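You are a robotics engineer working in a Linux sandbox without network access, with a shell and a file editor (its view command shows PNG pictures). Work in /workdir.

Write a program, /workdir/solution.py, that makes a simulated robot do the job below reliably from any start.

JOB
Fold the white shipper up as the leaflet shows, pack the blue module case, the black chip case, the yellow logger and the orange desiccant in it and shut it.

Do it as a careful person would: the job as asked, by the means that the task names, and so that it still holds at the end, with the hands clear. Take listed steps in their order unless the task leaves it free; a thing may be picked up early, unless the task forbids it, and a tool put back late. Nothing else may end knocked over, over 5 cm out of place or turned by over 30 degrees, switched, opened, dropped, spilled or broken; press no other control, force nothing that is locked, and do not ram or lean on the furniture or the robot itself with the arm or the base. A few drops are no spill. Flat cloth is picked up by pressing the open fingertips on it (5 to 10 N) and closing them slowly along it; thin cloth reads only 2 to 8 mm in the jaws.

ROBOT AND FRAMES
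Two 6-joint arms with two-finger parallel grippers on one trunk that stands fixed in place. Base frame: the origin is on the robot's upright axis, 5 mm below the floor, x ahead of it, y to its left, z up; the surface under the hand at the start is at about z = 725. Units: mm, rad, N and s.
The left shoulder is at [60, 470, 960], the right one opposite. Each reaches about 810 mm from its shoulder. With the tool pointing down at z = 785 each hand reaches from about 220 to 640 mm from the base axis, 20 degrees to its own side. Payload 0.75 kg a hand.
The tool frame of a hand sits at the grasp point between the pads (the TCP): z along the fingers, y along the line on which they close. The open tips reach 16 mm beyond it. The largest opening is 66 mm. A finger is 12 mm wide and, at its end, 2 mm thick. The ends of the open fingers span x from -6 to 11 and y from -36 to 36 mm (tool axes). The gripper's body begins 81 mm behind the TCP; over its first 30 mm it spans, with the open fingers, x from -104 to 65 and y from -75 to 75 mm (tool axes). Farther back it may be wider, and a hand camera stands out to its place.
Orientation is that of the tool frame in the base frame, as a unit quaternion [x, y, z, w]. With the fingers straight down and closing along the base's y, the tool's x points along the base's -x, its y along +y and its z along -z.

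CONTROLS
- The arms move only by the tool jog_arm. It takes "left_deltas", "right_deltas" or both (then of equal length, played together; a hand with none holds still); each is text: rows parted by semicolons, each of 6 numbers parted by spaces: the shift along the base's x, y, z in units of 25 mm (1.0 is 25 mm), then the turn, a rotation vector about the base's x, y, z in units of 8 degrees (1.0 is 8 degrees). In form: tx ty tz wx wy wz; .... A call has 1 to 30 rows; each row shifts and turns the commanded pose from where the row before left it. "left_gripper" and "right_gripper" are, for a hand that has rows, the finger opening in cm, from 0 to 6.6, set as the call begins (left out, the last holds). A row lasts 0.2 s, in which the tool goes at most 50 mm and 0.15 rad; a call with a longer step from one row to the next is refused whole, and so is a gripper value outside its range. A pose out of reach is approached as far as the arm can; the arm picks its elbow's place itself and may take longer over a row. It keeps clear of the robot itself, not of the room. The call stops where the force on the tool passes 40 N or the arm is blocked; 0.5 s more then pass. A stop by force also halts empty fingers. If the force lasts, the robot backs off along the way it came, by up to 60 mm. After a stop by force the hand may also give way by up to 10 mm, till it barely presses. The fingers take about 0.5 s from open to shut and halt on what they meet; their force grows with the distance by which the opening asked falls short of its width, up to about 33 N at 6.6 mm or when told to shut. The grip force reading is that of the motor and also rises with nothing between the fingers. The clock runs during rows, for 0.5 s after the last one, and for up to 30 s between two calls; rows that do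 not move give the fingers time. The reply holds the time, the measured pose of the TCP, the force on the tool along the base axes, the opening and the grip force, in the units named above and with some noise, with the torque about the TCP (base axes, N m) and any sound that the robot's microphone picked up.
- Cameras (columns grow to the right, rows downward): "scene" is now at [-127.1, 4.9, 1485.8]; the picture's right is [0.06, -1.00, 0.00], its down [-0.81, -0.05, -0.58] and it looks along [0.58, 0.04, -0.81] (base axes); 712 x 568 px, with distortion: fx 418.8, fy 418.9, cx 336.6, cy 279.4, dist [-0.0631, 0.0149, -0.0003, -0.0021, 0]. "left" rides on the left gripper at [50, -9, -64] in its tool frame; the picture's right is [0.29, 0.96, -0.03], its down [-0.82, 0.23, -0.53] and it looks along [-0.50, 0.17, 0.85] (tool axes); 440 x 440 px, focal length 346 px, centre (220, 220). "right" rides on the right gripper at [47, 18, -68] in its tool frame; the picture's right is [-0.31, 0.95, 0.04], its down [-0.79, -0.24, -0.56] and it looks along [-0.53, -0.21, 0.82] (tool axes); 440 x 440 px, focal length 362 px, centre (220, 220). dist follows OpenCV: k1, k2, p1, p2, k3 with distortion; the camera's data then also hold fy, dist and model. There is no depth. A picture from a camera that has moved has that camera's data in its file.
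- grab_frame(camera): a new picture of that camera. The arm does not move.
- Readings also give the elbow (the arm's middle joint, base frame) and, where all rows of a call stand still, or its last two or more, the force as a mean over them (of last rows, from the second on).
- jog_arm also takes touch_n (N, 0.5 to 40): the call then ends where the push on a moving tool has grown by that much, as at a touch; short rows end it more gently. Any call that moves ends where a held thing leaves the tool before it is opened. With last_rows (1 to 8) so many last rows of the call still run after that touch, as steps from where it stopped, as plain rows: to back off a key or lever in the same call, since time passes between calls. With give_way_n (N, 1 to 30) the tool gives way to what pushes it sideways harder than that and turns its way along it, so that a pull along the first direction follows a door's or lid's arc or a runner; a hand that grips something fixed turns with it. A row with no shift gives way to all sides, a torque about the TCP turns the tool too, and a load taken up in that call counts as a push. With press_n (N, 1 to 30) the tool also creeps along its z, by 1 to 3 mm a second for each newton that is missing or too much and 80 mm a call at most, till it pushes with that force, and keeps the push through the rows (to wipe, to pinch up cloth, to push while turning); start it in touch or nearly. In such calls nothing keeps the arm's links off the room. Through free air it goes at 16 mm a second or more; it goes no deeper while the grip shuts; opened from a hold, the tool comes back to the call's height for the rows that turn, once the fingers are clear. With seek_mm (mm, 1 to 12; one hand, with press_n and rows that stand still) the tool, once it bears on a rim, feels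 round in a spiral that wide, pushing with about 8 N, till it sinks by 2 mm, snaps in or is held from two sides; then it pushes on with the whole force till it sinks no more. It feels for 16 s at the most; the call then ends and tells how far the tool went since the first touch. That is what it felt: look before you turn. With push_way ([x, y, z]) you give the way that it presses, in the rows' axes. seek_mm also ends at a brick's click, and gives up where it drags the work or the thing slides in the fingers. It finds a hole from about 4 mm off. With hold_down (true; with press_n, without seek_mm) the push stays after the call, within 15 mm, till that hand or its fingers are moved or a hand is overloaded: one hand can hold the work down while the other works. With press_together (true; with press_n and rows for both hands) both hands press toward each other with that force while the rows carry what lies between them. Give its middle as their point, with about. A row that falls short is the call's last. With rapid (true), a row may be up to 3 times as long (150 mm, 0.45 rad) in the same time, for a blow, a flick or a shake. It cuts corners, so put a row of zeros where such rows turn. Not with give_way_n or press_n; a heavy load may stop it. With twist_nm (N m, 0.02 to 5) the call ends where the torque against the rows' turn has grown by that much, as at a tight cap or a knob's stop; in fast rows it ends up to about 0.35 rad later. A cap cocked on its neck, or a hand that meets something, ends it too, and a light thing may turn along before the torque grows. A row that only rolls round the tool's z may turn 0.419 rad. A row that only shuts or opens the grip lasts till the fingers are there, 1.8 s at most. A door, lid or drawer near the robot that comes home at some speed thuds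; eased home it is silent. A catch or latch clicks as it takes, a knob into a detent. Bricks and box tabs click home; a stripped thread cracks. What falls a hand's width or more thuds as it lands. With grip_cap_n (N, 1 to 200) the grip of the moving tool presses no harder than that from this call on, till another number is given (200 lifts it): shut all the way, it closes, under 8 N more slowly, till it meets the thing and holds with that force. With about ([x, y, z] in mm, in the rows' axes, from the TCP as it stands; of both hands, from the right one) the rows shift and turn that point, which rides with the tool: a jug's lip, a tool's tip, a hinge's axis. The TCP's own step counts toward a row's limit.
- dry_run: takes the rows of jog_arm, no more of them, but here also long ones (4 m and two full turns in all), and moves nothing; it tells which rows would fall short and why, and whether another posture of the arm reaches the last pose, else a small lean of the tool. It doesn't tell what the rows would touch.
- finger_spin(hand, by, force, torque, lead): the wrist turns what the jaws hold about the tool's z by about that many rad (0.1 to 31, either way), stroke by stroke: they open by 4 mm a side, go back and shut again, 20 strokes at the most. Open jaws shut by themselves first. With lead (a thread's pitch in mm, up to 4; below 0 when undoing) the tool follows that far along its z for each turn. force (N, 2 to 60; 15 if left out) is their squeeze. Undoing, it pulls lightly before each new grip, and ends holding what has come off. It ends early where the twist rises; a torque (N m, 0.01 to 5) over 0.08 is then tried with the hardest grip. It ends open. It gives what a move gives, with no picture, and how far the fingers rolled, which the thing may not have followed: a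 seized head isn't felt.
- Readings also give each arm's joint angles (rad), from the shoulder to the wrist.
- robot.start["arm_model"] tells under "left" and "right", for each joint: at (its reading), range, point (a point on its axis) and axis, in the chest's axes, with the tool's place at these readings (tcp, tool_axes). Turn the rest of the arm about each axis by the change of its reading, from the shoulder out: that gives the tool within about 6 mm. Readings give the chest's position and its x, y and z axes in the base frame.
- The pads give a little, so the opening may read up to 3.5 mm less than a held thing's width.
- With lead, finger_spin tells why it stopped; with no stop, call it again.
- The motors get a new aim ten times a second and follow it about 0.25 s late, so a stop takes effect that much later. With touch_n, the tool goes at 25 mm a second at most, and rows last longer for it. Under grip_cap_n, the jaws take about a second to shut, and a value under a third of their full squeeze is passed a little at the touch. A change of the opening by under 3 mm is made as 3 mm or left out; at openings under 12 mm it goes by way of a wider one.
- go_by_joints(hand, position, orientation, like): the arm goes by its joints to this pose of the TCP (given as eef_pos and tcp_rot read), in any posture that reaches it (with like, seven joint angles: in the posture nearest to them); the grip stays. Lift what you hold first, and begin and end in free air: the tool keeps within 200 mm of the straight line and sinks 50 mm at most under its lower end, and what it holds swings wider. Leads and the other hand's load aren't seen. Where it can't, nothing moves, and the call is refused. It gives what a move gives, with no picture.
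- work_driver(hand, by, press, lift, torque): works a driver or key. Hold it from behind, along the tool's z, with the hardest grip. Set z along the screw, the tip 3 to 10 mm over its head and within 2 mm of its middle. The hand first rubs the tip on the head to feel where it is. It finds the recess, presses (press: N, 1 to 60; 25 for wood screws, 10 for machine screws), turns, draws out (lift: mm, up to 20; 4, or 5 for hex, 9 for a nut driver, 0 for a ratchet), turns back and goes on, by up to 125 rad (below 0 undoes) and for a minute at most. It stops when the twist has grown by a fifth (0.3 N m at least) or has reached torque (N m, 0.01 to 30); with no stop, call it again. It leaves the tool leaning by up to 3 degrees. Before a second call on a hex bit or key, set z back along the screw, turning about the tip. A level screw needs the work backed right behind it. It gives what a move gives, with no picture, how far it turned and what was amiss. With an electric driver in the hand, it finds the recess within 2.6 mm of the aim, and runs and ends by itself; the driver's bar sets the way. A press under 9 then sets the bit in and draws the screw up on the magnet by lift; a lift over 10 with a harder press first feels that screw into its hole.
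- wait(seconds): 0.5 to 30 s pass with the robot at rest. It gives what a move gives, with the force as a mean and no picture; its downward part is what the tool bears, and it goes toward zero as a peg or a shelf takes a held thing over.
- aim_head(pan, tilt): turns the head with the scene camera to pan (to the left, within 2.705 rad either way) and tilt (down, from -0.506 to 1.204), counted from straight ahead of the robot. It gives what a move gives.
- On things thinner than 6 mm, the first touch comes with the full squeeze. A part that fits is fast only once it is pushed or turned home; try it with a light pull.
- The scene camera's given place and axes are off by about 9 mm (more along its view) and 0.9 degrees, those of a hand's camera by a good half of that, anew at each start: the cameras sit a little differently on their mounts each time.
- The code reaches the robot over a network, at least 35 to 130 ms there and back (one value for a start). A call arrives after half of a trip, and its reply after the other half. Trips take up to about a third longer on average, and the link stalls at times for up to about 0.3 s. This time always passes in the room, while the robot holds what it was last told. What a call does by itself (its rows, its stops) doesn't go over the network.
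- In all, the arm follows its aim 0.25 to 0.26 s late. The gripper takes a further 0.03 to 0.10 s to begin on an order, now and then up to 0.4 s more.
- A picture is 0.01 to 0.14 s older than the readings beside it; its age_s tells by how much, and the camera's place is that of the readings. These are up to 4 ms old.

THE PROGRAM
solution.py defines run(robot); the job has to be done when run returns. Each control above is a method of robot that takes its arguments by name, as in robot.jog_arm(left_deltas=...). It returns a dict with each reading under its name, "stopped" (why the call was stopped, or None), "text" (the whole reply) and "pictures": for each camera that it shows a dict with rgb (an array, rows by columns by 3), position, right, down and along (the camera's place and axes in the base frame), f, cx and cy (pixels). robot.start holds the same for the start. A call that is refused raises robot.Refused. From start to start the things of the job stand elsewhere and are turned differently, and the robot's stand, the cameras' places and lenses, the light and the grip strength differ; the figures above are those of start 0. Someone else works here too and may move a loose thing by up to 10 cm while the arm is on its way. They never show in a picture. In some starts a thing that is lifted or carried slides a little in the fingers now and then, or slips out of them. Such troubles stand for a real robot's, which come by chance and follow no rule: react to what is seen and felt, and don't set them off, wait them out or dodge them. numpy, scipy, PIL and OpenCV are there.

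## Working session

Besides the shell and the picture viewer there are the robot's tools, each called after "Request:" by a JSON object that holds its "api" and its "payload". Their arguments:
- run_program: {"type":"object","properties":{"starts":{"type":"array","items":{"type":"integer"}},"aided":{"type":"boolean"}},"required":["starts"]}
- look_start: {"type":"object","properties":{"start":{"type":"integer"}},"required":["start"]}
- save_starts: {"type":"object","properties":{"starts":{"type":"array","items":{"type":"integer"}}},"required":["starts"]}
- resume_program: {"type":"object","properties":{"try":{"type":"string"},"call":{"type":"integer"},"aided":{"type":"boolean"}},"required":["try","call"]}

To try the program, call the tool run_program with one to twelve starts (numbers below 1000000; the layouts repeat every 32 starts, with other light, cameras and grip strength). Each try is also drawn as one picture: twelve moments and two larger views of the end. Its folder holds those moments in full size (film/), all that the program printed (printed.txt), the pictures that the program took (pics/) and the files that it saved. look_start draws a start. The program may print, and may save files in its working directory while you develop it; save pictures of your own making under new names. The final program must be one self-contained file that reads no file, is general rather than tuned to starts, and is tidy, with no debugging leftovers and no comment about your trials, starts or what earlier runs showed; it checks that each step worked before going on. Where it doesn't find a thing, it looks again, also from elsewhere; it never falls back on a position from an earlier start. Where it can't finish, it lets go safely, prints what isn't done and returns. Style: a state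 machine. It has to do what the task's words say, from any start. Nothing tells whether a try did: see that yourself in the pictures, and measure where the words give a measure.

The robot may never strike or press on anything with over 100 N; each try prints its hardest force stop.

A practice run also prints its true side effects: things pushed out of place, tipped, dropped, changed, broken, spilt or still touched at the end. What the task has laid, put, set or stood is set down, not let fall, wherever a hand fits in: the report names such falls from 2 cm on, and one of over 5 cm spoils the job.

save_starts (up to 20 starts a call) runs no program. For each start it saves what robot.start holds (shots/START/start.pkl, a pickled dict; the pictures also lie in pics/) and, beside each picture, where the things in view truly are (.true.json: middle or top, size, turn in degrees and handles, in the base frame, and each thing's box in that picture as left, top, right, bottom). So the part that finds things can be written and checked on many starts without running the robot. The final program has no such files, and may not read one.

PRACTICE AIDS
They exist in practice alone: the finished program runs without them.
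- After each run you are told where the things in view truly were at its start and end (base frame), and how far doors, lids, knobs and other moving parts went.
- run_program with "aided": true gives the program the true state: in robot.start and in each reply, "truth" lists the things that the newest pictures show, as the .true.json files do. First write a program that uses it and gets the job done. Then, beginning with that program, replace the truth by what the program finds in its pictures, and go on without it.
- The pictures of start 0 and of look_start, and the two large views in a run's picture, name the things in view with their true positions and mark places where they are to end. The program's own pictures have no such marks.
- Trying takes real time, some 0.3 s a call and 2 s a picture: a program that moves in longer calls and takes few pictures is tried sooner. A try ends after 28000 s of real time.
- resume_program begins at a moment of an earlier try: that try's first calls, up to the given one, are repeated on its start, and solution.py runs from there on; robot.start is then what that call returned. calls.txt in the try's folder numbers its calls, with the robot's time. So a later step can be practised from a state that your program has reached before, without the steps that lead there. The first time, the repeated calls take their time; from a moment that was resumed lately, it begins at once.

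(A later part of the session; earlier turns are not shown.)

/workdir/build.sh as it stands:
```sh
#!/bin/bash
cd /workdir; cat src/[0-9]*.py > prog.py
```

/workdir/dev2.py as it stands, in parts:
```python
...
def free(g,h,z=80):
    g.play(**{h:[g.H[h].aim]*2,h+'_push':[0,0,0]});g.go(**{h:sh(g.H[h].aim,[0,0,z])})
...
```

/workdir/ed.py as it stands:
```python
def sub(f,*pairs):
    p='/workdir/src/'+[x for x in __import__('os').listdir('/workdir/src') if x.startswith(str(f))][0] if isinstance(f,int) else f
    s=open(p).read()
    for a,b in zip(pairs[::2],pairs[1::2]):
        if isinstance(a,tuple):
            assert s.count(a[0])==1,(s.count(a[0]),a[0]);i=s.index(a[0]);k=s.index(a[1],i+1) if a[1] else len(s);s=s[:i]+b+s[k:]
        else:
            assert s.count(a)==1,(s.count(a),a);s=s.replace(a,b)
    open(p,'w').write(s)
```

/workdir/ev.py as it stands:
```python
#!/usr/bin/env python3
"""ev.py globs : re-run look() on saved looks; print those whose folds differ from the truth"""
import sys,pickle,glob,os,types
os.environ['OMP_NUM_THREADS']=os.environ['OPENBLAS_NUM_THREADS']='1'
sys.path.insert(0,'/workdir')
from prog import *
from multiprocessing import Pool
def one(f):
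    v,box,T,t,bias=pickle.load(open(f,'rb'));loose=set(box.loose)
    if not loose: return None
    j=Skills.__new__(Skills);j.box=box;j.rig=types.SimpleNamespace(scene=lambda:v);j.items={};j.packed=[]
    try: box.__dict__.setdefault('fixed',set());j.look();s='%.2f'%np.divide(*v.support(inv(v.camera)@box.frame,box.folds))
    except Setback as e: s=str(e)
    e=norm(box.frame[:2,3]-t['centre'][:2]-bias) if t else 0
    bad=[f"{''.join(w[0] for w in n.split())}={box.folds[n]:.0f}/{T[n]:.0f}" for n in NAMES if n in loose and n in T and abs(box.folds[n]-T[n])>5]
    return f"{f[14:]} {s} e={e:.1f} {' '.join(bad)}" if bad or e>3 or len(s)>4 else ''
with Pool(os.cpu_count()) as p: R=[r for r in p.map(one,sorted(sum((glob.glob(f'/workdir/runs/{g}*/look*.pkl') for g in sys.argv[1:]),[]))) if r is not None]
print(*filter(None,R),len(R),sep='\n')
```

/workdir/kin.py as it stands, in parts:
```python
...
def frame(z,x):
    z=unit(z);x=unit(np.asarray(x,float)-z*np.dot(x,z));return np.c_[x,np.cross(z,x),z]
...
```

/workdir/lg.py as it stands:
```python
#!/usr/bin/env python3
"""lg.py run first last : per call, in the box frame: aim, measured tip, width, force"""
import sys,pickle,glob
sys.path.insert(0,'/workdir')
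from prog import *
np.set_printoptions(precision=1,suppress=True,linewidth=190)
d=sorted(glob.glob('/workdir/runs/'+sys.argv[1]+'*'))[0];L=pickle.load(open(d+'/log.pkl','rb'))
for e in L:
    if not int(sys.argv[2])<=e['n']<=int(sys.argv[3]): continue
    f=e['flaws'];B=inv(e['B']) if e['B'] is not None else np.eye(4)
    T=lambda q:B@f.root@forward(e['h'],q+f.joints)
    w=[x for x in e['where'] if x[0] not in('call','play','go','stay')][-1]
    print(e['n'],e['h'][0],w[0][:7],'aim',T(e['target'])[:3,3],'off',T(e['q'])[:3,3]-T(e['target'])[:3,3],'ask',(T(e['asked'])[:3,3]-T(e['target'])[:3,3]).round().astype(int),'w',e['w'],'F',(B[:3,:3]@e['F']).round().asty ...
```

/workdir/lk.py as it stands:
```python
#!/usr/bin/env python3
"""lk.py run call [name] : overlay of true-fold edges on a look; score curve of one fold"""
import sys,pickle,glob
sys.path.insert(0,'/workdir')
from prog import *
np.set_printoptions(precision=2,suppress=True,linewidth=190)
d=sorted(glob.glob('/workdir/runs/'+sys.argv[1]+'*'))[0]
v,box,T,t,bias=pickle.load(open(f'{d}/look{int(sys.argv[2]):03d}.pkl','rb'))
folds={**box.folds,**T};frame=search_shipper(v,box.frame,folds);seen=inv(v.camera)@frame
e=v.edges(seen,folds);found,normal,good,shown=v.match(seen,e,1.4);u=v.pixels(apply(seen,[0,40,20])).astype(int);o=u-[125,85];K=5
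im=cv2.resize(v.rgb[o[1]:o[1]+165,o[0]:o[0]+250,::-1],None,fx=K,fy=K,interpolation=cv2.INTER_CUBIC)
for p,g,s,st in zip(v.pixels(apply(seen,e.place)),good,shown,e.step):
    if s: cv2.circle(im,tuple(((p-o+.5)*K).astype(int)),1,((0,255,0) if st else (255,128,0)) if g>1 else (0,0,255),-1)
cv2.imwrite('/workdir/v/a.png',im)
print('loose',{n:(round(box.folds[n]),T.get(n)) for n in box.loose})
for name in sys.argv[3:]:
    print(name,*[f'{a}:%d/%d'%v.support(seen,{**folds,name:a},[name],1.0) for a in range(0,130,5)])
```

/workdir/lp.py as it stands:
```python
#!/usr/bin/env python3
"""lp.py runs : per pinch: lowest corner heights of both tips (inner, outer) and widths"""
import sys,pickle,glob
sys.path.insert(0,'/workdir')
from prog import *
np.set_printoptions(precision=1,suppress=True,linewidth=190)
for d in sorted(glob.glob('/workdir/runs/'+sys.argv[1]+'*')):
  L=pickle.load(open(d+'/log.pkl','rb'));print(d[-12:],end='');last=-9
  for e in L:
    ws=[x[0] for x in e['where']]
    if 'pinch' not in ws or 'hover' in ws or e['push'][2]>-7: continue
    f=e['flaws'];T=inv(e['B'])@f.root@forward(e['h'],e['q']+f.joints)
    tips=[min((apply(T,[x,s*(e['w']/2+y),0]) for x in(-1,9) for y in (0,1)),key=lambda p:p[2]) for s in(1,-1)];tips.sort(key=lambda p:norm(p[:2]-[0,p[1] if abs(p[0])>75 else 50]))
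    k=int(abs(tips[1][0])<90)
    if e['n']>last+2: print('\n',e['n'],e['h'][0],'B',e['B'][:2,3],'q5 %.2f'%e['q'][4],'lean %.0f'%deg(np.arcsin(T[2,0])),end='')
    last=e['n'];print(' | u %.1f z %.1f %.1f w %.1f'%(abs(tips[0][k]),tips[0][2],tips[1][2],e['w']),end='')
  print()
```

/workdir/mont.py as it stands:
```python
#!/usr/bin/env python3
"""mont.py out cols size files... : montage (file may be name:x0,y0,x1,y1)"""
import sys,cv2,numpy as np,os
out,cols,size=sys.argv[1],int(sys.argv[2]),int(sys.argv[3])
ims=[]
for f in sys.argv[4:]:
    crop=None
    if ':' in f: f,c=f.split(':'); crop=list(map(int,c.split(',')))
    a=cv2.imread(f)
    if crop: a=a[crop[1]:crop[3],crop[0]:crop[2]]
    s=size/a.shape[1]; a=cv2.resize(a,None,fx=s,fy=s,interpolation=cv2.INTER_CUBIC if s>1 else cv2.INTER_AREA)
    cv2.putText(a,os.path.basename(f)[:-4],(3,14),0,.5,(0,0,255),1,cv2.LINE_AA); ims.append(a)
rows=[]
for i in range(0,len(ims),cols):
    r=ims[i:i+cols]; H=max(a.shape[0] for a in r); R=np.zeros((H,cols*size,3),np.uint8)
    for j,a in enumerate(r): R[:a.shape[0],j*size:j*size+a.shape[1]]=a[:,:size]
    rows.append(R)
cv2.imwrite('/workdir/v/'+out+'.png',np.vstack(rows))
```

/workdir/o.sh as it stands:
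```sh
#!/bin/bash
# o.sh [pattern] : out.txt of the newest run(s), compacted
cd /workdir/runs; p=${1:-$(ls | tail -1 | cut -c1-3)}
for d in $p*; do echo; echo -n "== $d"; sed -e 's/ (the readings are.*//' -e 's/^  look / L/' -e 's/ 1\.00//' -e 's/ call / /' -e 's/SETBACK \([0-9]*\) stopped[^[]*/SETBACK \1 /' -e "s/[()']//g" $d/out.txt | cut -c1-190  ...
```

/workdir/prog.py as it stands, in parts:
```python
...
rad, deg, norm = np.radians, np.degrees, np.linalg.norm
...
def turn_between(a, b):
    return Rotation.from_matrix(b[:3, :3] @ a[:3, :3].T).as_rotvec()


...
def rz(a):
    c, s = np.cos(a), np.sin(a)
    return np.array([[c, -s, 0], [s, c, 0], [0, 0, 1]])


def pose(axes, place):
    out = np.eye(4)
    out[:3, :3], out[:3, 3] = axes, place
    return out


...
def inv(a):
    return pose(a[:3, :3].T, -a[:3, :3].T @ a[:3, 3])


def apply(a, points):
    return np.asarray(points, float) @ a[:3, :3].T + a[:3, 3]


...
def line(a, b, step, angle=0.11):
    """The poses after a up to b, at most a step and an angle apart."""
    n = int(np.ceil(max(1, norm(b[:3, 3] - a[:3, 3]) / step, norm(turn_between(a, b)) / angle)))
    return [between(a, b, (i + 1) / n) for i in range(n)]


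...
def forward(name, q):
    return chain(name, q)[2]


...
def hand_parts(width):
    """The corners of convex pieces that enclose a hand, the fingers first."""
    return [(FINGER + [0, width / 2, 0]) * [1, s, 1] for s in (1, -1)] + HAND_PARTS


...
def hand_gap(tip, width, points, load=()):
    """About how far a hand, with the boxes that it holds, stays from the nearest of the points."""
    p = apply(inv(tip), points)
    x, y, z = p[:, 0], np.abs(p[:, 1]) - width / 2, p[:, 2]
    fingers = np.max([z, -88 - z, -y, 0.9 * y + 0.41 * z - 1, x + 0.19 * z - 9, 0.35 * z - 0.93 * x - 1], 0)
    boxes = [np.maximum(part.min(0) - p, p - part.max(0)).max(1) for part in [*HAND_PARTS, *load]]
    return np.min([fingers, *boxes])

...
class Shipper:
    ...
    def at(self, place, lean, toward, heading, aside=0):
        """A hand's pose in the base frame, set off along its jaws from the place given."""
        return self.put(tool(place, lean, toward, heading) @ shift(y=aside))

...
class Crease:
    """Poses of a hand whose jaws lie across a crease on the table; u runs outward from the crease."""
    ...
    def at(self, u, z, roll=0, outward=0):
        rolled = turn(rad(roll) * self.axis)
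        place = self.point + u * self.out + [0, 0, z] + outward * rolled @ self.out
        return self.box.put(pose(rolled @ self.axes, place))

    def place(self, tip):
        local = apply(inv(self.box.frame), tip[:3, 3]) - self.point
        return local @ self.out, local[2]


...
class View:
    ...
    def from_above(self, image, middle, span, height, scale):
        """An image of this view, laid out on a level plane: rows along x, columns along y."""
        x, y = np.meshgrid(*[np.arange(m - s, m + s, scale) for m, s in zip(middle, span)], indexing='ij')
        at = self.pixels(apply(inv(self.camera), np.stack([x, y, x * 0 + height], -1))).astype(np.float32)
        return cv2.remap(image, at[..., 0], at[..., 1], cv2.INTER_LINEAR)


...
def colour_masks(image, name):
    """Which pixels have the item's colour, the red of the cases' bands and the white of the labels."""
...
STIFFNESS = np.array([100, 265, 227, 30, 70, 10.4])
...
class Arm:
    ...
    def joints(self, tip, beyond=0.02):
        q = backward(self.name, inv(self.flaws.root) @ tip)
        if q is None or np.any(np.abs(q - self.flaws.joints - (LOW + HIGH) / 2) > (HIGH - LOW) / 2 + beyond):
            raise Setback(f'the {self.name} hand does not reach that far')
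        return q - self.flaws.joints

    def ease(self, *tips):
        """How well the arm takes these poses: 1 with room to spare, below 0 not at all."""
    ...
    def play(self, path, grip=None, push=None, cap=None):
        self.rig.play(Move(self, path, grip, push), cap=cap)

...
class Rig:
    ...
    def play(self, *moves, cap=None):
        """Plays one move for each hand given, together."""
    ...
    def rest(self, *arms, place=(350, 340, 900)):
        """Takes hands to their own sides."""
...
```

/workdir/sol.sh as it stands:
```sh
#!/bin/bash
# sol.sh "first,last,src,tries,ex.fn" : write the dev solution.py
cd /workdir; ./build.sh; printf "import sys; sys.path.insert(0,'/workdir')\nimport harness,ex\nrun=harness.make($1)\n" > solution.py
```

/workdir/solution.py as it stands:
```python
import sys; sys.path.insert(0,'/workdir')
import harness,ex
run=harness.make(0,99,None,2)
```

Request:
{"api": "run_program", "payload": {"starts": [1,2], "aided": true}}

```text
start 1: the program ran to its end; ended at 371 s after 201 calls; force stops 0; side effects: none; picture: runs/067_start1/film.png
truly, at the start (base frame, mm): white shipper middle [417.0, -49.0, 723.0], turned -15.0 degrees; blue module case middle [543.0, 409.0, 729.0], turned 127.0 degrees; white shipper inside top [418.0, -48.0, 724.0], turned -15.0 degrees; black chip case middle [328.0, 369.0, 730.0], turned -92.0 degrees; yellow logger middle [348.0, -454.0, 730.0], turned 32.0 degrees; orange desiccant middle [423.0, -309.0, 730.0], turned 84.0 degrees; white shipper left lid wing middle [361.0, 193.0, 723.0], turned to 0.0 degrees (shut 90.0, open 0.0); white shipper lid middle [472.0, 161.0, 723.0], turned to 0.0 degrees (shut 90.0, open 0.0); white shipper left back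 ear middle [323.0, 90.0, 723.0], turned to 0.0 degrees (shut 90.0, open 0.0); white shipper back wall middle [445.0, 58.0, 723.0], turned to -0.0 degrees (shut 90.0, open 0.0); white shipper lid flap middle [498.0, 259.0, 723.0], turned to 0.0 degrees (shut 90.0, open 0.0); white shipper left front ear middle [267.0, -126.0, 723.0], turned to -0.0 degrees (shut 90.0, open 0.0); white shipper front wall middle [389.0, -157.0, 723.0], turned to -0.0 degrees (shut 90.0, open 0.0); white shipper left side middle [295.0, -18.0, 723.0], turned to 0.0 degrees (shut 90.0, open 0.0); white shipper wall top middle [382.0, -184.0, 723.0], turned to -0.0 degrees (shut 90.0, open 0.0); white shipper right lid wing middle [585.0, 135.0, 723.0], turned to 0.0 degrees (shut 90.0, open 0.0)
truly, at the end (base frame, mm): white shipper middle [414.0, -51.0, 723.0], turned -3.0 degrees; blue module case middle [543.0, 409.0, 729.0], turned 127.0 degrees; white shipper inside top [414.0, -49.0, 724.0], turned -3.0 degrees; black chip case middle [328.0, 369.0, 730.0], turned -92.0 degrees; yellow logger middle [348.0, -454.0, 730.0], turned 32.0 degrees; orange desiccant middle [423.0, -309.0, 730.0], turned 84.0 degrees; white shipper right front ear middle [525.0, -169.0, 742.0], turned to -0.0 degrees (shut 90.0, open 0.0); white shipper right side middle [531.0, -56.0, 742.0], turned to 51.3 degrees (shut 90.0, open 0.0); white shipper front wall middle [409.0, -162.0, 723.0], turned to -0.0 degrees (shut 90.0, open 0.0); white shipper wall top middle [407.0, -189.0, 723.0], turned to -0.0 degrees (shut 90.0, open 0.0); white shipper inner wall middle [406.0, -217.0, 723.0], turned to 0.0 degrees (shut 90.0, open 0.0); white shipper right back ear middle [536.0, 54.0, 742.0], turned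 to 0.0 degrees (shut 90.0, open 0.0); white shipper lid flap middle [430.0, 268.0, 723.0], turned to 0.0 degrees (shut 90.0, open 0.0); white shipper back wall middle [420.0, 61.0, 723.0], turned to 0.0 degrees (shut 90.0, open 0.0); white shipper left lid wing middle [309.0, 176.0, 723.0], turned to 0.4 degrees (shut 90.0, open 0.0); white shipper left front ear middle [283.0, -157.0, 723.0], turned to -0.0 degrees (shut 90.0, open 0.0)
truly, parts that move: white shipper left lid wing turns from 90 (shut) to 0 (open) degrees: 0 at the start, 0 to 0.4 on the way, 0.4 at the end; white shipper lid turns from 90 (shut) to 0 (open) degrees: 0 at the start, 0 to 0.1 on the way, 0 at the end; white shipper left back ear turns from 90 (shut) to 0 (open) degrees: 0 at the start, 0 to 0.2 on the way, 0.1 at the end; white shipper back wall turns from 90 (shut) to 0 (open) degrees: -0 at the start, -0.2 to 0.2 on the way, 0 at the end; white shipper lid flap turns from 90 (shut) to 0 (open) degrees: 0 at the start, 0 to 0 on the way, 0 at the end; white shipper left front ear turns from 90 (shut) to 0 (open) degrees: -0 at the start, -0 to 0.2 on the way, -0 at the end; white shipper front wall turns from 90 (shut) to 0 (open) degrees: -0 at the start, -0 to 0.2 on the way, -0 at the end; white shipper left side turns from 90 (shut) to 0 (open) degrees: 0 at the start, 0 to 0.7 on the way, 0.5 at the end

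start 2: the program ran to its end; ended at 393 s after 213 calls; force stops 0; side effects: none; picture: runs/067_start2/film.png
truly, at the start (base frame, mm): white shipper middle [375.0, 72.0, 716.0], turned 22.0 degrees; blue module case middle [436.0, 469.0, 723.0], turned 14.0 degrees; white shipper inside top [375.0, 74.0, 717.0], turned 22.0 degrees; black chip case middle [424.0, -349.0, 723.0], turned 164.0 degrees; yellow logger middle [515.0, -306.0, 724.0], turned 74.0 degrees; orange desiccant middle [308.0, 514.0, 723.0], turned 5.0 degrees; white shipper left front ear middle [302.0, -80.0, 716.0], turned to -0.0 degrees (shut 90.0, open 0.0); white shipper left side middle [259.0, 24.0, 716.0], turned to 0.0 degrees (shut 90.0, open 0.0); white shipper right lid wing middle [398.0, 321.0, 716.0], turned to 0.0 degrees (shut 90.0, open 0.0); white shipper right back ear middle [449.0, 223.0, 716.0], turned to 0.0 degrees (shut 90.0, open 0.0); white shipper front wall middle [418.0, -30.0, 716.0], turned to -0.0 degrees (shut 90.0, open 0.0); white shipper wall top middle [428.0, -56.0, 716.0], turned to -0.0 degrees (shut 90.0, open 0.0); white shipper inner wall middle [439.0, -81.0, 716.0], turned to -0.0 degrees (shut 90.0, open 0.0); white shipper lid middle [292.0, 273.0, 716.0], turned to 0.0 degrees (shut 90.0, open 0.0); white shipper left back ear middle [216.0, 127.0, 716.0], turned to 0.0 degrees (shut 90.0, open 0.0); white shipper lid flap middle [253.0, 367.0, 716.0], turned to 0.0 degrees (shut 90.0, open 0.0)
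truly, at the end (base frame, mm): white shipper middle [415.0, -53.0, 716.0], turned 2.0 degrees; blue module case middle [576.0, 430.0, 723.0], turned -1.0 degrees; white shipper inside top [415.0, -51.0, 717.0], turned 2.0 degrees; black chip case middle [424.0, -349.0, 723.0], turned 164.0 degrees; yellow logger middle [421.0, -461.0, 724.0], turned 29.0 degrees; orange desiccant middle [308.0, 514.0, 723.0], turned 5.0 degrees; white shipper left side middle [297.0, -57.0, 735.0], turned to 50.1 degrees (shut 90.0, open 0.0); white shipper left front ear middle [301.0, -169.0, 735.0], turned to -0.0 degrees (shut 90.0, open 0.0); white shipper front wall middle [418.0, -164.0, 716.0], turned to 0.0 degrees (shut 90.0, open 0.0); white shipper wall top middle [419.0, -192.0, 716.0], turned to -0.0 degrees (shut 90.0, open 0.0); white shipper left back ear middle [294.0, 54.0, 735.0], turned to 0.0 degrees (shut 90.0, open 0.0); white shipper inner wall middle [420.0, -219.0, 716.0], turned to 0.0 degrees (shut 90.0, open 0.0); white shipper lid flap middle [404.0, 266.0, 716.0], turned to 0.0 degrees (shut 90.0, open 0.0); white shipper back wall middle [411.0, 58.0, 716.0], turned to -0.0 degrees (shut 90.0, open 0.0); white shipper right front ear middle [544.0, -161.0, 716.0], turned to 0.0 degrees (shut 90.0, open 0.0); white shipper right side middle [541.0, -49.0, 716.0], turned to 0.8 degrees (shut 90.0, open 0.0)
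truly, parts that move: white shipper left front ear turns from 90 (shut) to 0 (open) degrees: -0 at the start, -0 to -0 on the way, -0 at the end; white shipper left side turns from 90 (shut) to 0 (open) degrees: 0 at the start, 0 to 88.3 on the way, 50.1 at the end; white shipper right lid wing turns from 90 (shut) to 0 (open) degrees: 0 at the start, 0 to 0.7 on the way, 0.7 at the end; white shipper right back ear turns from 90 (shut) to 0 (open) degrees: 0 at the start, 0 to 0 on the way, 0 at the end; white shipper front wall turns from 90 (shut) to 0 (open) degrees: -0 at the start, -0 to 0.2 on the way, 0 at the end; white shipper wall top turns from 90 (shut) to 0 (open) degrees: -0 at the start, -0 to -0 on the way, -0 at the end; white shipper inner wall turns from 90 (shut) to 0 (open) degrees: -0 at the start, -0 to -0 on the way, 0 at the end; white shipper lid turns from 90 (shut) to 0 (open) degrees: 0 at the start, 0 to 0.1 on the way, 0 at the end
```

```bash
cd /workdir && ./o.sh
```

```text
== 067_start1
0 survey 0:
1 clear 59:
2 square 61: | L75 0.99 fs=5 | L87 0.99 fs=21/20 | L99 0.99 fs=36/33 | L108 fs=44 | L117 fs=48 | L126 fs=48 | L135 fs=49 |  SETBACK 142 the shipper does not come to lie square [square, 1314] | L153 fs=50
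2 square 153: | L164 fs=51 | L173 fs=51 | L182 fs=50 | L191 fs=51 |  SETBACK 198 the shipper does not come to lie square [square, 1314]
== 067_start2
0 survey 0:
1 clear 57: |  item 61 blue  [431. 468.] err [-5.3 -1.4] 1 [-1.1  1.6] |  item 74 yello [ 513. -307.] err [-2.3 -0.6] 0 [-1.7  1.2]
2 square 85: | L99 0.95 ns=15 | L111 0.95 ns=27 | L120 0.95 ns=46/49 | L129 0.99 ns=44/49 | L138 ns=44/50 | L147 ns=44/50 |  SETBACK 154 the shipper does not come to lie square [square, 1314] | L165 ns=44
2 square 165: | L176 ns=44/50 | L185 ns=44/50 | L194 ns=44/50 | L203 0.99 ns=44/50 |  SETBACK 210 the shipper does not come to lie square [square, 1314]
```

```bash
cd /workdir && export OMP_NUM_THREADS=1 OPENBLAS_NUM_THREADS=1; cat > fr.py <<'E'
import pickle,glob,sys
from prog import *
for d in sorted(glob.glob('runs/'+sys.argv[1]+'*')):
    j,n=pickle.load(open(d+'/s2.pkl','rb'));L=pickle.load(open(d+'/log.pkl','rb'));print(d,j.place[:2,3]);last=None
    for e in L:
        ws=[x[0] for x in e['where']]
        if 'drag' in ws and 'land' in ws:
            B=e['B'];f=e['flaws'];T=inv(B)@f.root@forward(e['h'],e['target']+f.joints);print(' ',e['n'],e['h'][0],(B-j.place)[:2,3].round(1),round(deg(turn_between(j.place,B)[2]),1),'y',round(T[1,3]),end=';')
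    print()
E
python3 fr.py 067; python3 fr.py 062; ./lk.py 067_start2 138 'near side'; python3 -c "
import cv2
cv2.imwrite('v/a.png',cv2.imread('v/a.png')[560:760])"
```

```text
runs/067_start1 [412. -57.]
  102 r [-10.4   3.2] -18.9 y -55;  111 r [-1.   5.1] -2.9 y -55;  120 r [-0.6  2. ] -2.4 y -55;  129 r [-1.5  4.4] -2.5 y -55;  138 r [-0.5  1.3] -2.1 y -55;  158 r [-0.9  5. ] -2.1 y -55;  167 r [3.1 4.3] -2.4 y -55;  176 r [3.2 4.1] -2.4 y -55;  185 r [1.5 5.1] -2.6 y -55;  194 r [2.1 3.5] -2.2 y -55;
runs/067_start2 [412. -57.]
  114 r [-46.4 127. ] 23.3 y -55;  123 r [-0.9  2.6] 2.3 y -55;  132 r [0.9 4. ] 2.1 y -55;  141 r [-1.1  3.8] 2.2 y -55;  150 r [-1.4  5. ] 2.5 y -55;  170 r [-1.6  5.6] 2.7 y -55;  179 r [1.8 5.1] 2.8 y -55;  188 r [-0.2  4.2] 2.3 y -55;  197 r [-0.7  3.6] 2.4 y -55;  206 r [-1.6  5.2] 2.3 y -55;
runs/062_start10 [416.  57.]
  77 l [ 62.6 -39.4] -1.5 y -55;  86 l [17.7  1.7] -0.0 y -55;  95 l [7.2 0.2] -1.0 y -55;
runs/062_start7 [420. -67.]
  78 r [24.6 10.9] 11.0 y -55;  87 r [6.5 2.6] 2.2 y -55;
loose {'near side': (44, 49.6)}
near side 0:0/32 5:0/32 10:0/32 15:0/32 20:0/32 25:0/32 30:0/32 35:0/32 40:0/32 45:32/32 50:0/32 55:0/33 60:0/32 65:0/32 70:0/32 75:0/32 80:0/32 85:0/32 90:1/32 95:1/32 100:0/32 105:0/32 110:0/32 115:0/32 120:0/32 125:0/64
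```

View /workdir/v/a.png

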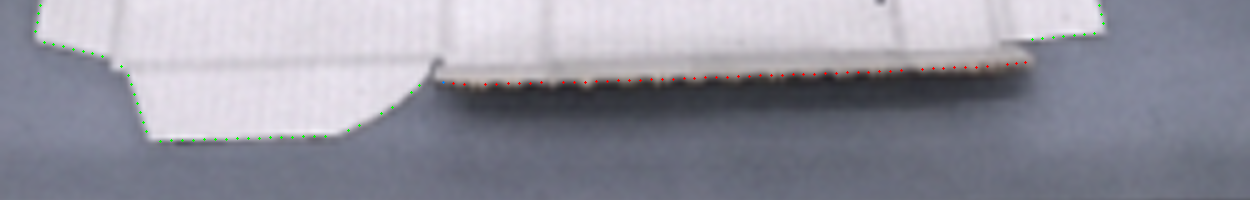

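```bash
cd /workdir && export OMP_NUM_THREADS=1 OPENBLAS_NUM_THREADS=1; python3 - <<'E'
from ed import sub
sub(2,("    lit = (tilt > 0)","    step = np.isfinite(inner)"),'''    lit = (up[:, 2] * np.sign(tilt) > 0.4) | (tilt > 0.3)
    dark = cut & (facing > 0.3) & (place[:, 2] > 6) & (np.isfinite(inner + near + outer) | ~lit)
''')
sub(6,"        arm.play([frame @ held for frame in frames])\n","""        slack = np.clip(turn_between(frames[0], goal)[2] * 2, -0.04, 0.04)
        path = [frame @ held for frame in frames]
        arm.play(path + [pose(rz(slack) @ path[-1][:3, :3], path[-1][:3, 3])])
""","frames, box.frame = line(box.frame, goal, 8, 0.03), goal","frames, box.frame = [box.frame] + line(box.frame, goal, 8, 0.03), goal")
sub(7,"(self.front, self.back), ends)","(self.back, self.front), ends)","""        for _ in range(5):
            self.rig.rest()""","""        for lenience in (1, 1, 1, 1.2, 1.5, 2):
            self.rig.rest()""","if norm(frame[:3, 3] - self.place[:3, 3]) < 7 and norm(turn_between(frame, self.place)) < 0.035:","if max(norm((frame - self.place)[:3, 3]) / 7, norm(turn_between(frame, self.place)) / 0.04) < lenience:")
E
./sol.sh "0,99,None,2"; ./ev.py 062 065 067; ./lp.py 067
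```

```text
062_start7/look145.pkl 1.00 e=0.4 fbe=-14/-1
065_start10/look147.pkl 0.95 e=0.6 fbe=-14/-1
45
s/067_start1
 67 r B [417.9 -50.8] q5 0.98 lean -10 | u 91.0 z 2.8 0.7 w 65.7 | u 89.4 z 3.2 1.0 w 57.1 | u 86.7 z 2.4 31.4 w 51.6
 79 r B [412.5 -52.2] q5 0.95 lean -10 | u 89.6 z 2.6 0.3 w 65.7 | u 88.8 z 2.4 0.3 w 58.5 | u 85.8 z 3.3 33.4 w 53.4
 91 r B [406.9 -53.9] q5 0.92 lean -10 | u 88.4 z 2.4 -0.4 w 65.2 | u 89.5 z 2.4 -0.2 w 56.4 | u 87.0 z 2.1 29.3 w 48.1
s/067_start2
 91 r B [371.  72.] q5 0.55 lean -20 | u 90.0 z 2.7 -0.1 w 65.7 | u 94.7 z 1.8 -0.5 w 58.9 | u 95.4 z 2.0 30.7 w 54.0
 103 r B [367.8  70.9] q5 0.55 lean -20 | u 91.5 z 2.7 -0.0 w 66.1 | u 96.8 z 2.2 -0.3 w 54.3 | u 96.6 z 2.1 28.2 w 49.0
```

```bash
cd /workdir && python3 - <<'E'
from ed import sub
sub(6,"((0, -2), (0, -2), (2, -3), (2, -1.3), (0, -2))","((0, -2.5), (0, -2.2), (2, -3.2), (2, -1.5), (0, -2.2))")
E
./sol.sh "0,99,None,2"
```

```text
(no output)
```

Request:
{"api": "run_program", "payload": {"starts": [4,10], "aided": true}}

```text
start 4: the program ran to its end; ended at 182 s after 99 calls; force stops 1, the hardest at 49 N; side effects: shipper is still touched; picture: runs/068_start4/film.png
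truly, at the start (base frame, mm): white shipper middle [457.0, -125.0, 727.0], turned 35.0 degrees; blue module case middle [607.0, -408.0, 733.0], turned 83.0 degrees; white shipper inside top [456.0, -124.0, 728.0], turned 35.0 degrees; black chip case middle [489.0, 293.0, 734.0], turned -96.0 degrees; yellow logger middle [392.0, 414.0, 734.0], turned -62.0 degrees; orange desiccant middle [303.0, -411.0, 735.0], turned 161.0 degrees; white shipper lid middle [331.0, 52.0, 727.0], turned to 0.0 degrees (shut 90.0, open 0.0); white shipper lid flap middle [273.0, 135.0, 727.0], turned to 0.0 degrees (shut 90.0, open 0.0); white shipper right lid wing middle [424.0, 122.0, 727.0], turned to 0.0 degrees (shut 90.0, open 0.0); white shipper back wall middle [393.0, -34.0, 727.0], turned to -0.0 degrees (shut 90.0, open 0.0); white shipper left lid wing middle [235.0, -12.0, 727.0], turned to 0.0 degrees (shut 90.0, open 0.0); white shipper left side middle [354.0, -198.0, 727.0], turned to 0.0 degrees (shut 90.0, open 0.0); white shipper right back ear middle [496.0, 38.0, 727.0], turned to 0.0 degrees (shut 90.0, open 0.0); white shipper left front ear middle [419.0, -290.0, 727.0], turned to -0.0 degrees (shut 90.0, open 0.0); white shipper left back ear middle [290.0, -108.0, 727.0], turned to 0.0 degrees (shut 90.0, open 0.0); white shipper front wall middle [521.0, -216.0, 727.0], turned to -0.0 degrees (shut 90.0, open 0.0)
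truly, at the end (base frame, mm): white shipper middle [456.0, -126.0, 727.0], turned 35.0 degrees; white shipper inside top [455.0, -125.0, 728.0], turned 35.0 degrees; black chip case middle [506.0, 428.0, 734.0], turned -150.0 degrees; yellow logger middle [392.0, 414.0, 734.0], turned -62.0 degrees; orange desiccant middle [303.0, -411.0, 735.0], turned 161.0 degrees; white shipper left side middle [353.0, -199.0, 727.0], turned to 0.0 degrees (shut 90.0, open 0.0); white shipper left front ear middle [417.0, -291.0, 727.0], turned to 0.0 degrees (shut 90.0, open 0.0); white shipper front wall middle [520.0, -217.0, 727.0], turned to 0.0 degrees (shut 90.0, open 0.0); white shipper wall top middle [536.0, -240.0, 727.0], turned to -0.0 degrees (shut 90.0, open 0.0); white shipper inner wall middle [552.0, -263.0, 727.0], turned to -0.0 degrees (shut 90.0, open 0.0); white shipper left back ear middle [289.0, -108.0, 727.0], turned to 0.0 degrees (shut 90.0, open 0.0); white shipper back wall middle [392.0, -35.0, 727.0], turned to -0.0 degrees (shut 90.0, open 0.0); white shipper right front ear middle [624.0, -146.0, 727.0], turned to 0.0 degrees (shut 90.0, open 0.0); white shipper right side middle [559.0, -54.0, 727.0], turned to 0.0 degrees (shut 90.0, open 0.0); white shipper left lid wing middle [234.0, -12.0, 727.0], turned to 0.0 degrees (shut 90.0, open 0.0); white shipper lid flap middle [273.0, 135.0, 727.0], turned to 0.0 degrees (shut 90.0, open 0.0)
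truly, parts that move: white shipper lid turns from 90 (shut) to 0 (open) degrees: 0 at the start, 0 to 0 on the way, 0 at the end; white shipper lid flap turns from 90 (shut) to 0 (open) degrees: 0 at the start, 0 to 0 on the way, 0 at the end; white shipper right lid wing turns from 90 (shut) to 0 (open) degrees: 0 at the start, 0 to 0 on the way, 0 at the end; white shipper back wall turns from 90 (shut) to 0 (open) degrees: -0 at the start, -0 to -0 on the way, -0 at the end; white shipper left lid wing turns from 90 (shut) to 0 (open) degrees: 0 at the start, 0 to 0 on the way, 0 at the end; white shipper left side turns from 90 (shut) to 0 (open) degrees: 0 at the start, 0 to 0 on the way, 0 at the end; white shipper right back ear turns from 90 (shut) to 0 (open) degrees: 0 at the start, 0 to 0 on the way, 0 at the end; white shipper left front ear turns from 90 (shut) to 0 (open) degrees: -0 at the start, -0 to -0 on the way, 0 at the end

start 10: the program ran to its end; ended at 654 s after 272 calls; force stops 0; side effects: shipper front is still touched; shipper inner is still touched; shipper roll is still touched; picture: runs/068_start10/film.png
truly, at the start (base frame, mm): white shipper middle [477.0, 22.0, 716.0], turned 179.0 degrees; blue module case middle [531.0, 472.0, 723.0], turned 70.0 degrees; white shipper inside top [477.0, 20.0, 717.0], turned 179.0 degrees; black chip case middle [321.0, -405.0, 723.0], turned -74.0 degrees; yellow logger middle [259.0, -496.0, 723.0], turned -22.0 degrees; orange desiccant middle [506.0, 309.0, 724.0], turned 175.0 degrees; white shipper right front ear middle [353.0, 136.0, 716.0], turned to -0.0 degrees (shut 90.0, open 0.0); white shipper wall top middle [479.0, 161.0, 716.0], turned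 to -0.0 degrees (shut 90.0, open 0.0); white shipper front wall middle [479.0, 133.0, 716.0], turned to -0.0 degrees (shut 90.0, open 0.0); white shipper inner wall middle [480.0, 188.0, 716.0], turned to -0.0 degrees (shut 90.0, open 0.0); white shipper right side middle [351.0, 24.0, 716.0], turned to 0.0 degrees (shut 90.0, open 0.0); white shipper right lid wing middle [357.0, -197.0, 716.0], turned to 0.0 degrees (shut 90.0, open 0.0); white shipper lid middle [473.0, -196.0, 716.0], turned to 0.0 degrees (shut 90.0, open 0.0); white shipper right back ear middle [349.0, -87.0, 716.0], turned to 0.0 degrees (shut 90.0, open 0.0); white shipper left front ear middle [605.0, 132.0, 716.0], turned to -0.0 degrees (shut 90.0, open 0.0); white shipper lid flap middle [471.0, -297.0, 716.0], turned to 0.0 degrees (shut 90.0, open 0.0)
truly, at the end (base frame, mm): white shipper middle [424.0, 53.0, 716.0], turned -180.0 degrees; blue module case middle [531.0, 472.0, 723.0], turned 70.0 degrees; black chip case middle [321.0, -405.0, 723.0], turned -74.0 degrees; yellow logger middle [259.0, -496.0, 723.0], turned -22.0 degrees; orange desiccant middle [506.0, 309.0, 724.0], turned 175.0 degrees; white shipper right front ear middle [351.0, 136.0, 741.0], turned to 90.0 degrees (shut 90.0, open 0.0); white shipper inner wall middle [423.0, 133.0, 744.0], turned to 120.1 degrees (shut 90.0, open 0.0); white shipper front wall middle [423.0, 140.0, 740.0], turned to 90.5 degrees (shut 90.0, open 0.0); white shipper wall top middle [423.0, 136.0, 766.0], turned to 59.3 degrees (shut 90.0, open 0.0); white shipper left side middle [526.0, 54.0, 740.0], turned to 88.9 degrees (shut 90.0, open 0.0); white shipper right side middle [322.0, 53.0, 740.0], turned to 89.4 degrees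 (shut 90.0, open 0.0); white shipper left back ear middle [499.0, -30.0, 741.0], turned to 88.6 degrees (shut 90.0, open 0.0); white shipper back wall middle [424.0, -58.0, 716.0], turned to -0.0 degrees (shut 90.0, open 0.0); white shipper lid middle [425.0, -164.0, 716.0], turned to 0.0 degrees (shut 90.0, open 0.0); white shipper left lid wing middle [541.0, -167.0, 716.0], turned to 0.3 degrees (shut 90.0, open 0.0); white shipper right lid wing middle [309.0, -168.0, 716.0], turned to 0.0 degrees (shut 90.0, open 0.0)
truly, parts that move: white shipper right front ear turns from 90 (shut) to 0 (open) degrees: -0 at the start, -41.4 to 129.2 on the way, 90 at the end; white shipper wall top turns from 90 (shut) to 0 (open) degrees: -0 at the start, -0 to 59.3 on the way, 59.3 at the end; white shipper front wall turns from 90 (shut) to 0 (open) degrees: -0 at the start, -0.1 to 91.3 on the way, 90.5 at the end; white shipper inner wall turns from 90 (shut) to 0 (open) degrees: -0 at the start, -1.3 to 124.1 on the way, 120.1 at the end; white shipper right side turns from 90 (shut) to 0 (open) degrees: 0 at the start, 0 to 149.8 on the way, 89.4 at the end; white shipper right lid wing turns from 90 (shut) to 0 (open) degrees: 0 at the start, 0 to 0 on the way, 0 at the end; white shipper lid turns from 90 (shut) to 0 (open) degrees: 0 at the start, -0.1 to 0.2 on the way, 0 at the end; white shipper right back ear turns from 90 (shut) to 0 (open) degrees: 0 at the start, -41.4 to 145.6 on the way, 86.5 at the end
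```

```bash
cd /workdir && ./o.sh
```

```text
== 068_start10
0 survey 0:
1 clear 58:
2 square 60: | L74 ns=18 | L86 ns=29 | L95 ns=47/48 | L104 ns=48/50
3 sides 104: | L116 fs=16 | L144 0.96 fs=88/86 ffe=-9/-10 fbe=-16/-10 ns=87/89 nfe=-22/-22 nbe=-22/-22
4 ears 144: | L158 0.93 fs=82/81 ffe=80/79 ns=83/85 nfe=78/76 | L180 0.95 fs=-2/80 fbe=90/89 ns=81/82 nbe=88/87
5 front_wall 183: | L195 0.92 wt=7/10 | L207 0.91 wt=12/14 | L236 0.89 fw=52/52 wt=28/24 iw=19/25 fs=83/82 ns=81/82
6 lock 236: |  !! 241 [stopped in row 3 left hand: the held thing left the tool; the commanded pose is now the measured one] |  SETBACK 241 [lock, 1403, go, 816, play, 813] | L252 0.86 fw=41 wt=135/23 iw=92/53 fs=87 ffe=79 ns=83 nfe=75
6 lock 252: | L254 0.84 fw=41/52 wt=135/23 iw=92/53 nfe=75/84 | L257 0.83 fw=41/52 wt=135/23 iw=92/53 nfe=75/84 |  SETBACK 269 the left hand does not reach that far [lock, 1412, go, 816, play, 813]
== 068_start4
0 survey 0:
1 clear 57: |  item 61 black [493. 297.] err [3.9 3.6] -1 [8.6 9.3] |  SETBACK 64 the black chip case is not in the jaws [clear, 1283, transfer, 1199]
1 clear 75: |  item 78 black [493. 296.] err [4.3 4.3] 0 [9.  8.2]
2 square 89: |  !! 96 [stopped in row 2 right hand: the force on the tool passed its limit at 49 N |  SETBACK 96 [square, 1314, start_fold, 1085, pinch, 1068]
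```

```bash
cd /workdir && export OMP_NUM_THREADS=1 OPENBLAS_NUM_THREADS=1; ./lg.py 068_start10 238 251 1; ./lg.py 068_start10 260 269; ./lg.py 068_start4 95 96 1; ./lg.py 068_start4 63 64; ./lg.py 068_start4 80 81; ./mont.py a 4 330 runs/068_start4/p0{61,78}h.png runs/068_start10/p2{42,70}x*.png
```

```text
238 l lock aim [  48.  -159.6   72. ] off [0.5 1.1 2.1] ask [1 3 3] w 44.1 F [2 1 2] dq [  1  -7   8   5 -11  -7] [ 1  1  1  1 -1 -1]
239 l lock aim [ 48.  -84.6  66. ] off [ 2.6 -2.9  2.9] ask [3 5 8] w 43.9 F [-11  -8   4] dq [  8  -8  -6   9 -10   6] [ 1  1 -1  1  1  1]
240 l lock aim [ 48.  -87.6  28. ] off [ 4.6  6.2 10.6] ask [ -2  -5 -12] w 44.1 F [ 4  4 22] dq [-7 32 21 -7 -7  5] [-1  1  1  1 -1 -1]
241 l lock aim [ 48.  -75.6  24. ] off [ 3.1 -1.4  9.9] ask [-1  0 -5] w 32.1 F [4 3 2] dq [  9  21  10  -5 -30  18] [ 1  1 -1  1  1  1]
245 l <lambda aim [ 51.1 -77.   33.9] off [0.9 2.5 2.6] ask [3 5 9] w 45.8 F [-4 -3  0] dq [ 1 -8 -7  1  0  0] [ 1  1 -1  1  1  1]
246 l rise aim [ 52.  -74.5 138.8] off [ 7.3  7.2 18.4] ask [ 4  6 27] w 45.8 F [ 1  0 -5] dq [  0 -37  42   3 -15  -2] [ 1 -1 -1  1  1  1]
247 r <lambda aim [-1.2 32.8  8. ] off [ 2.6 -2.7  4. ] ask [ 5 -7 10] w 0.0 F [-3  4  0] dq [ 3 -5 -9 -2 -1  4] [ 1  1 -1  1 -1 -1]
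248 r rise aim [  1.4  30.1 145.2] off [  7.6 -10.2  20.7] ask [ 4 -7 29] w 0.0 F [ 1 -1 -5] dq [ -1 -33  34  15  -7 -21] [ 1 -1 -1 -1  1  1]
251 l rest aim [ -87.7 -465.7  276.5] off [2.2 1.  0.3] ask [ 0 -2  5] w 65.7 F [ 6 -2  2] dq [-12 -23   7   2  -4 -12] [-1 -1  1 -1 -1 -1]
251 r rest aim [-87.1 574.3 276.5] off [ 2.  -0.4  0.2] ask [-1  1  5] w 65.5 F [ 7  1 -1] dq [ -7 -24   7  -1   2   3] [-1 -1  1 -1  1  1]
260 l lock aim [ 48.  -84.6  66. ] off [ 1.4 -2.4  1.5] ask [3 5 9] w 43.7 F [-12  -9   2]
261 l lock aim [ 48.  -87.6  28. ] off [ -5.1   0.9 -11. ] ask [ -2  -5 -12] w 44.1 F [5 5 4]
262 l lock aim [ 48.  -75.6  24. ] off [-6.4 -1.2 -9.6] ask [-1  0 -5] w 25.6 F [-13  -8   6]
263 l lock aim [ 48.  -80.6  22. ] off [-4.9 -1.  -9.3] ask [ 6  2 14] w 13.7 F [10  7 -8]
264 r rise aim [-0.1 34.8  8.8] off [-0.1 -1.7 -0.3] ask [ 4 -7 10] w 0.0 F [-3  3  6]
265 r rise aim [-0.1 34.8 88.8] off [-1.3  0.  -1.2] ask [ 2 -5 23] w 0.0 F [ 8 -6 -5]
266 r lock aim [-46. -95.  66.] off [-3.2 -2.   2.1] ask [ 1 -7 13] w 0.0 F [-3  6  5]
267 l lock aim [ 48.  -83.1  22. ] off [-3.1 -0.9 -8. ] ask [ 3 -3  2] w 8.0 F [8 7 1]
268 r lock aim [-46. -95.  58.] off [-4.  -2.1  1.2] ask [ 1 -7 13] w 0.0 F [-3  5  4]
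269 r lock aim [-46. -92.  55.] off [ 0.  -0.2 -2. ] ask [-11  32 -69] w 0.0 F [  5 -12  31]
95 r pinch aim [-122.9  -55.     1.6] off [0.1 0.4 0.4] ask [-16   1 -15] w 65.8 F [ 4  0 31] dq [  1  32  18 -13  -1  -5] [ 1  1  1  1 -1 -1]
96 r pinch aim [-120.1  -55.     1.7] off [-3.2  0.2  0.6] ask [ -8  -1 -12] w 59.0 F [1 1 1] dq [  2  38 -13 -18   7   8] [ 1  1 -1 -1  1  1]
63 l land aim [269.9 320.4   4. ] off [-2.6  1.9 -2. ] ask [-1 -3  3] w 66.0 F [-1  2  2]
64 l transfe aim [269.9 320.4   4. ] off [-2.9  1.7 -3.4] ask [-1 -3  3] w 50.2 F [-4  5  3]
80 l land aim [270.  319.9   4. ] off [-1.8  0.4 -0.4] ask [-1 -3  3] w 64.2 F [0 0 2]
81 l transfe aim [270.  319.9   4. ] off [-1.7 -0.1 -0.4] ask [-1 -3  3] w 50.2 F [0 2 4]
```

View /workdir/v/a.png

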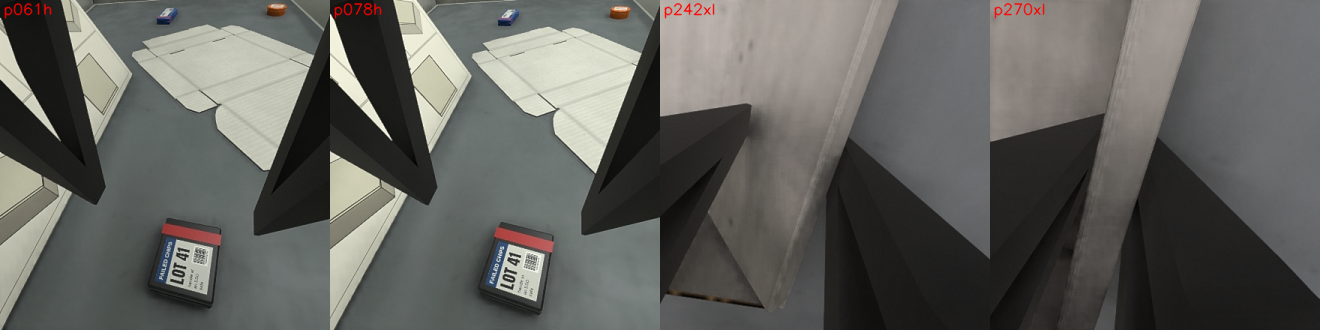

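```bash
cd /workdir && export OMP_NUM_THREADS=1 OPENBLAS_NUM_THREADS=1
sed -n '/^ITEMS/,$p' src/3_vision.py; python3 - <<'E'
import pickle
from prog import *
np.set_printoptions(precision=2,suppress=True)
j,n=pickle.load(open('runs/068_start10/s6.pkl','rb'));print(j.box.frame[:3,3],j.place[:3,3],j.front.flaws.joints)
for x,lam in ((48,-14),(48,0),(48,10),(0,0),(-48,14),(-48,0)):
    c=Crease(j.box,'front wall',x,lam,180);print(x,lam,[ (round(j.front.ease(c.at(-8.5,20,r,6)),2)) for r in (0,12)],j.front.joints(c.at(-8.5,20,0,6),9))
E
```

```text
ITEMS = {'blue module case': (100, 38), 'black chip case': (58, 48),
         'yellow logger': (77, 41), 'orange desiccant': (48, 48)}
BLUE, BLACK, YELLOW, ORANGE = ITEMS
ITEM_HEIGHT = 17.5
Item = namedtuple('Item', 'name place yaw size')


def colour_masks(image, name):
    """Which pixels have the item's colour, the red of the cases' bands and the white of the labels."""
    hue, saturation, value = np.moveaxis(cv2.cvtColor(image.astype(np.float32), cv2.COLOR_RGB2HSV), -1, 0)
    vivid = (saturation > 0.36) & (value > 0.55)
    own = {BLUE: vivid & (hue > 195) & (hue < 265), BLACK: ~vivid & (value < 0.65),
           YELLOW: vivid & (hue > 37) & (hue < 70), ORANGE: vivid & (hue > 11) & (hue < 35)}[name]
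    return own, vivid & ((hue > 265) | (hue < 11)) & (name in (BLUE, BLACK)), ~vivid & (value > 1.25)


def grown(mask, by):
    return cv2.dilate(mask.astype(np.uint8), np.ones((2 * by + 1,) * 2, np.uint8))


def find_item(view, name, floor, middle, span, scale):
    """The item on a level floor within a window of the base frame, or None."""
    top = floor + ITEM_HEIGHT
    image = view.from_above(cv2.GaussianBlur(view.rgb, (0, 0), 0.5), middle, span, top, scale)
    free = view.from_above(view.free.astype(np.uint8), middle, span, top, scale) > 0
    if free.mean() < 0.05:
        return None
    own, red, white = colour_masks(image / np.maximum(np.median(image[free], 0), 1), name)
    mask = (own | red) & free
    _, labels, stats, _ = cv2.connectedComponentsWithStats(grown(mask | white & grown(mask, 4), 1))
    eye, best, least = view.camera[:3, 3], None, 0.4
    for label in np.flatnonzero(stats[1:, cv2.CC_STAT_AREA] * scale ** 2 > 800) + 1:
        blob = mask & (labels == label)
        if own[blob].mean() < 0.25 or name == BLACK and red[blob].sum() * scale ** 2 < 60:
            continue
        above = cv2.convexHull((np.argwhere(blob) * scale + middle - span).astype(np.float32))
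        below = (eye[:2] + (above - eye[:2]) * (eye[2] - floor) / (eye[2] - top)).astype(np.float32)
        area, footprint = cv2.intersectConvexConvex(above, below)
        if area > 300:
            place, size, yaw = cv2.minAreaRect(footprint)
            size, yaw = np.sort(size)[::-1] + scale, yaw + 90 * (size[0] < size[1])
            misfit = np.abs(np.log(size / ITEMS[name])).max()
            if misfit < least:
                best, least = Item(name, np.r_[place, floor], yaw, size), misfit
    return best


def is_bare(view, spot, half):
    """Whether a square of the table shows whole and has nothing on it."""
    image, free = (view.from_above(layer, spot[:2], (half, half), spot[2], 4)
                   for layer in (view.rgb, view.free.astype(np.uint8)))
    level = np.log(cv2.GaussianBlur(image.astype(np.float32), (0, 0), 1) + 5)
    return free.all() and np.abs(level - np.median(level, (0, 1))).max() < 0.22

[421.63  49.88 713.53] [416.    57.   713.53] [ 0.    0.   -0.    0.02 -0.02  0.01]
48 -14 [1, np.float64(-0.45)] [0.63 1.08 0.84 0.12 1.44 0.56]
48 0 [1, 1] [ 0.68  0.9   1.19 -0.02  1.07  0.65]
48 10 [1, 1] [ 0.73  0.82  1.38 -0.17  0.84  0.8 ]
0 0 [1, 1] [ 0.74  0.79  1.42 -0.02  0.95  0.71]
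-48 14 [1, 1] [ 0.9   0.63  1.78 -0.36  0.62  1.14]
-48 0 [1, 1] [ 0.81  0.7   1.61 -0.02  0.85  0.78]
```

```bash
cd /workdir && export OMP_NUM_THREADS=1 OPENBLAS_NUM_THREADS=1; python3 - <<'E'
import pickle
from prog import *
np.set_printoptions(precision=2,suppress=True,linewidth=200)
j,n=pickle.load(open('runs/068_start10/s6.pkl','rb'))
ep=lambda P:np.vstack([np.linspace(a,b,9) for a,b in itertools.combinations(P,2)])
for x,xk in ((48,-46),(36,-58)):
  K=np.vstack([apply(j.box.at([xk,y,z],60,100,190),ep(p)) for p in hand_parts(0) for y,z in((-95,55),(-95,80),(-10,110))])
  print(x,[[round(hand_gap(Crease(j.box,'front wall',x,lam,180).at(-8.5,20,r,6),10,K)) for r in(0,12)] for lam in(0,-7,-14)])
v,name,floor,mid,span,scale,t=pickle.load(open('runs/068_start4/item061.pkl','rb'))
im=v.from_above(v.rgb,mid,span,floor+17.5,scale);free=v.from_above(v.free.astype(np.uint8),mid,span,floor+17.5,scale)>0;m=np.median(im[free],0);print(m,t['size'],floor,t['centre']);print((im[233,160:320:5]/m).max(1))
own,red,white=colour_masks(im/m,name);cv2.imwrite('v/a.png',np.hstack([im[...,::-1],np.dstack([own,white,red]).astype(np.uint8)*255])[100:370])
E
```

```text
48 [[8, 1], [13, 3], [15, 15]]
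36 [[8, 1], [13, 3], [15, 15]]
[ 93. 100.  97.] [61.0, 51.0, 18.0] 724.3669552713524 [489.0, 293.0, 734.0]
[1.04 1.01 1.01 0.97 0.91 0.57 0.59 1.22 1.72 1.71 1.67 0.6  2.03 2.03 0.47 0.78 1.53 2.02 2.09 1.91 1.   1.99 2.13 1.94 0.56 0.27 0.22 0.31 0.56 0.69 0.76 0.78]
```

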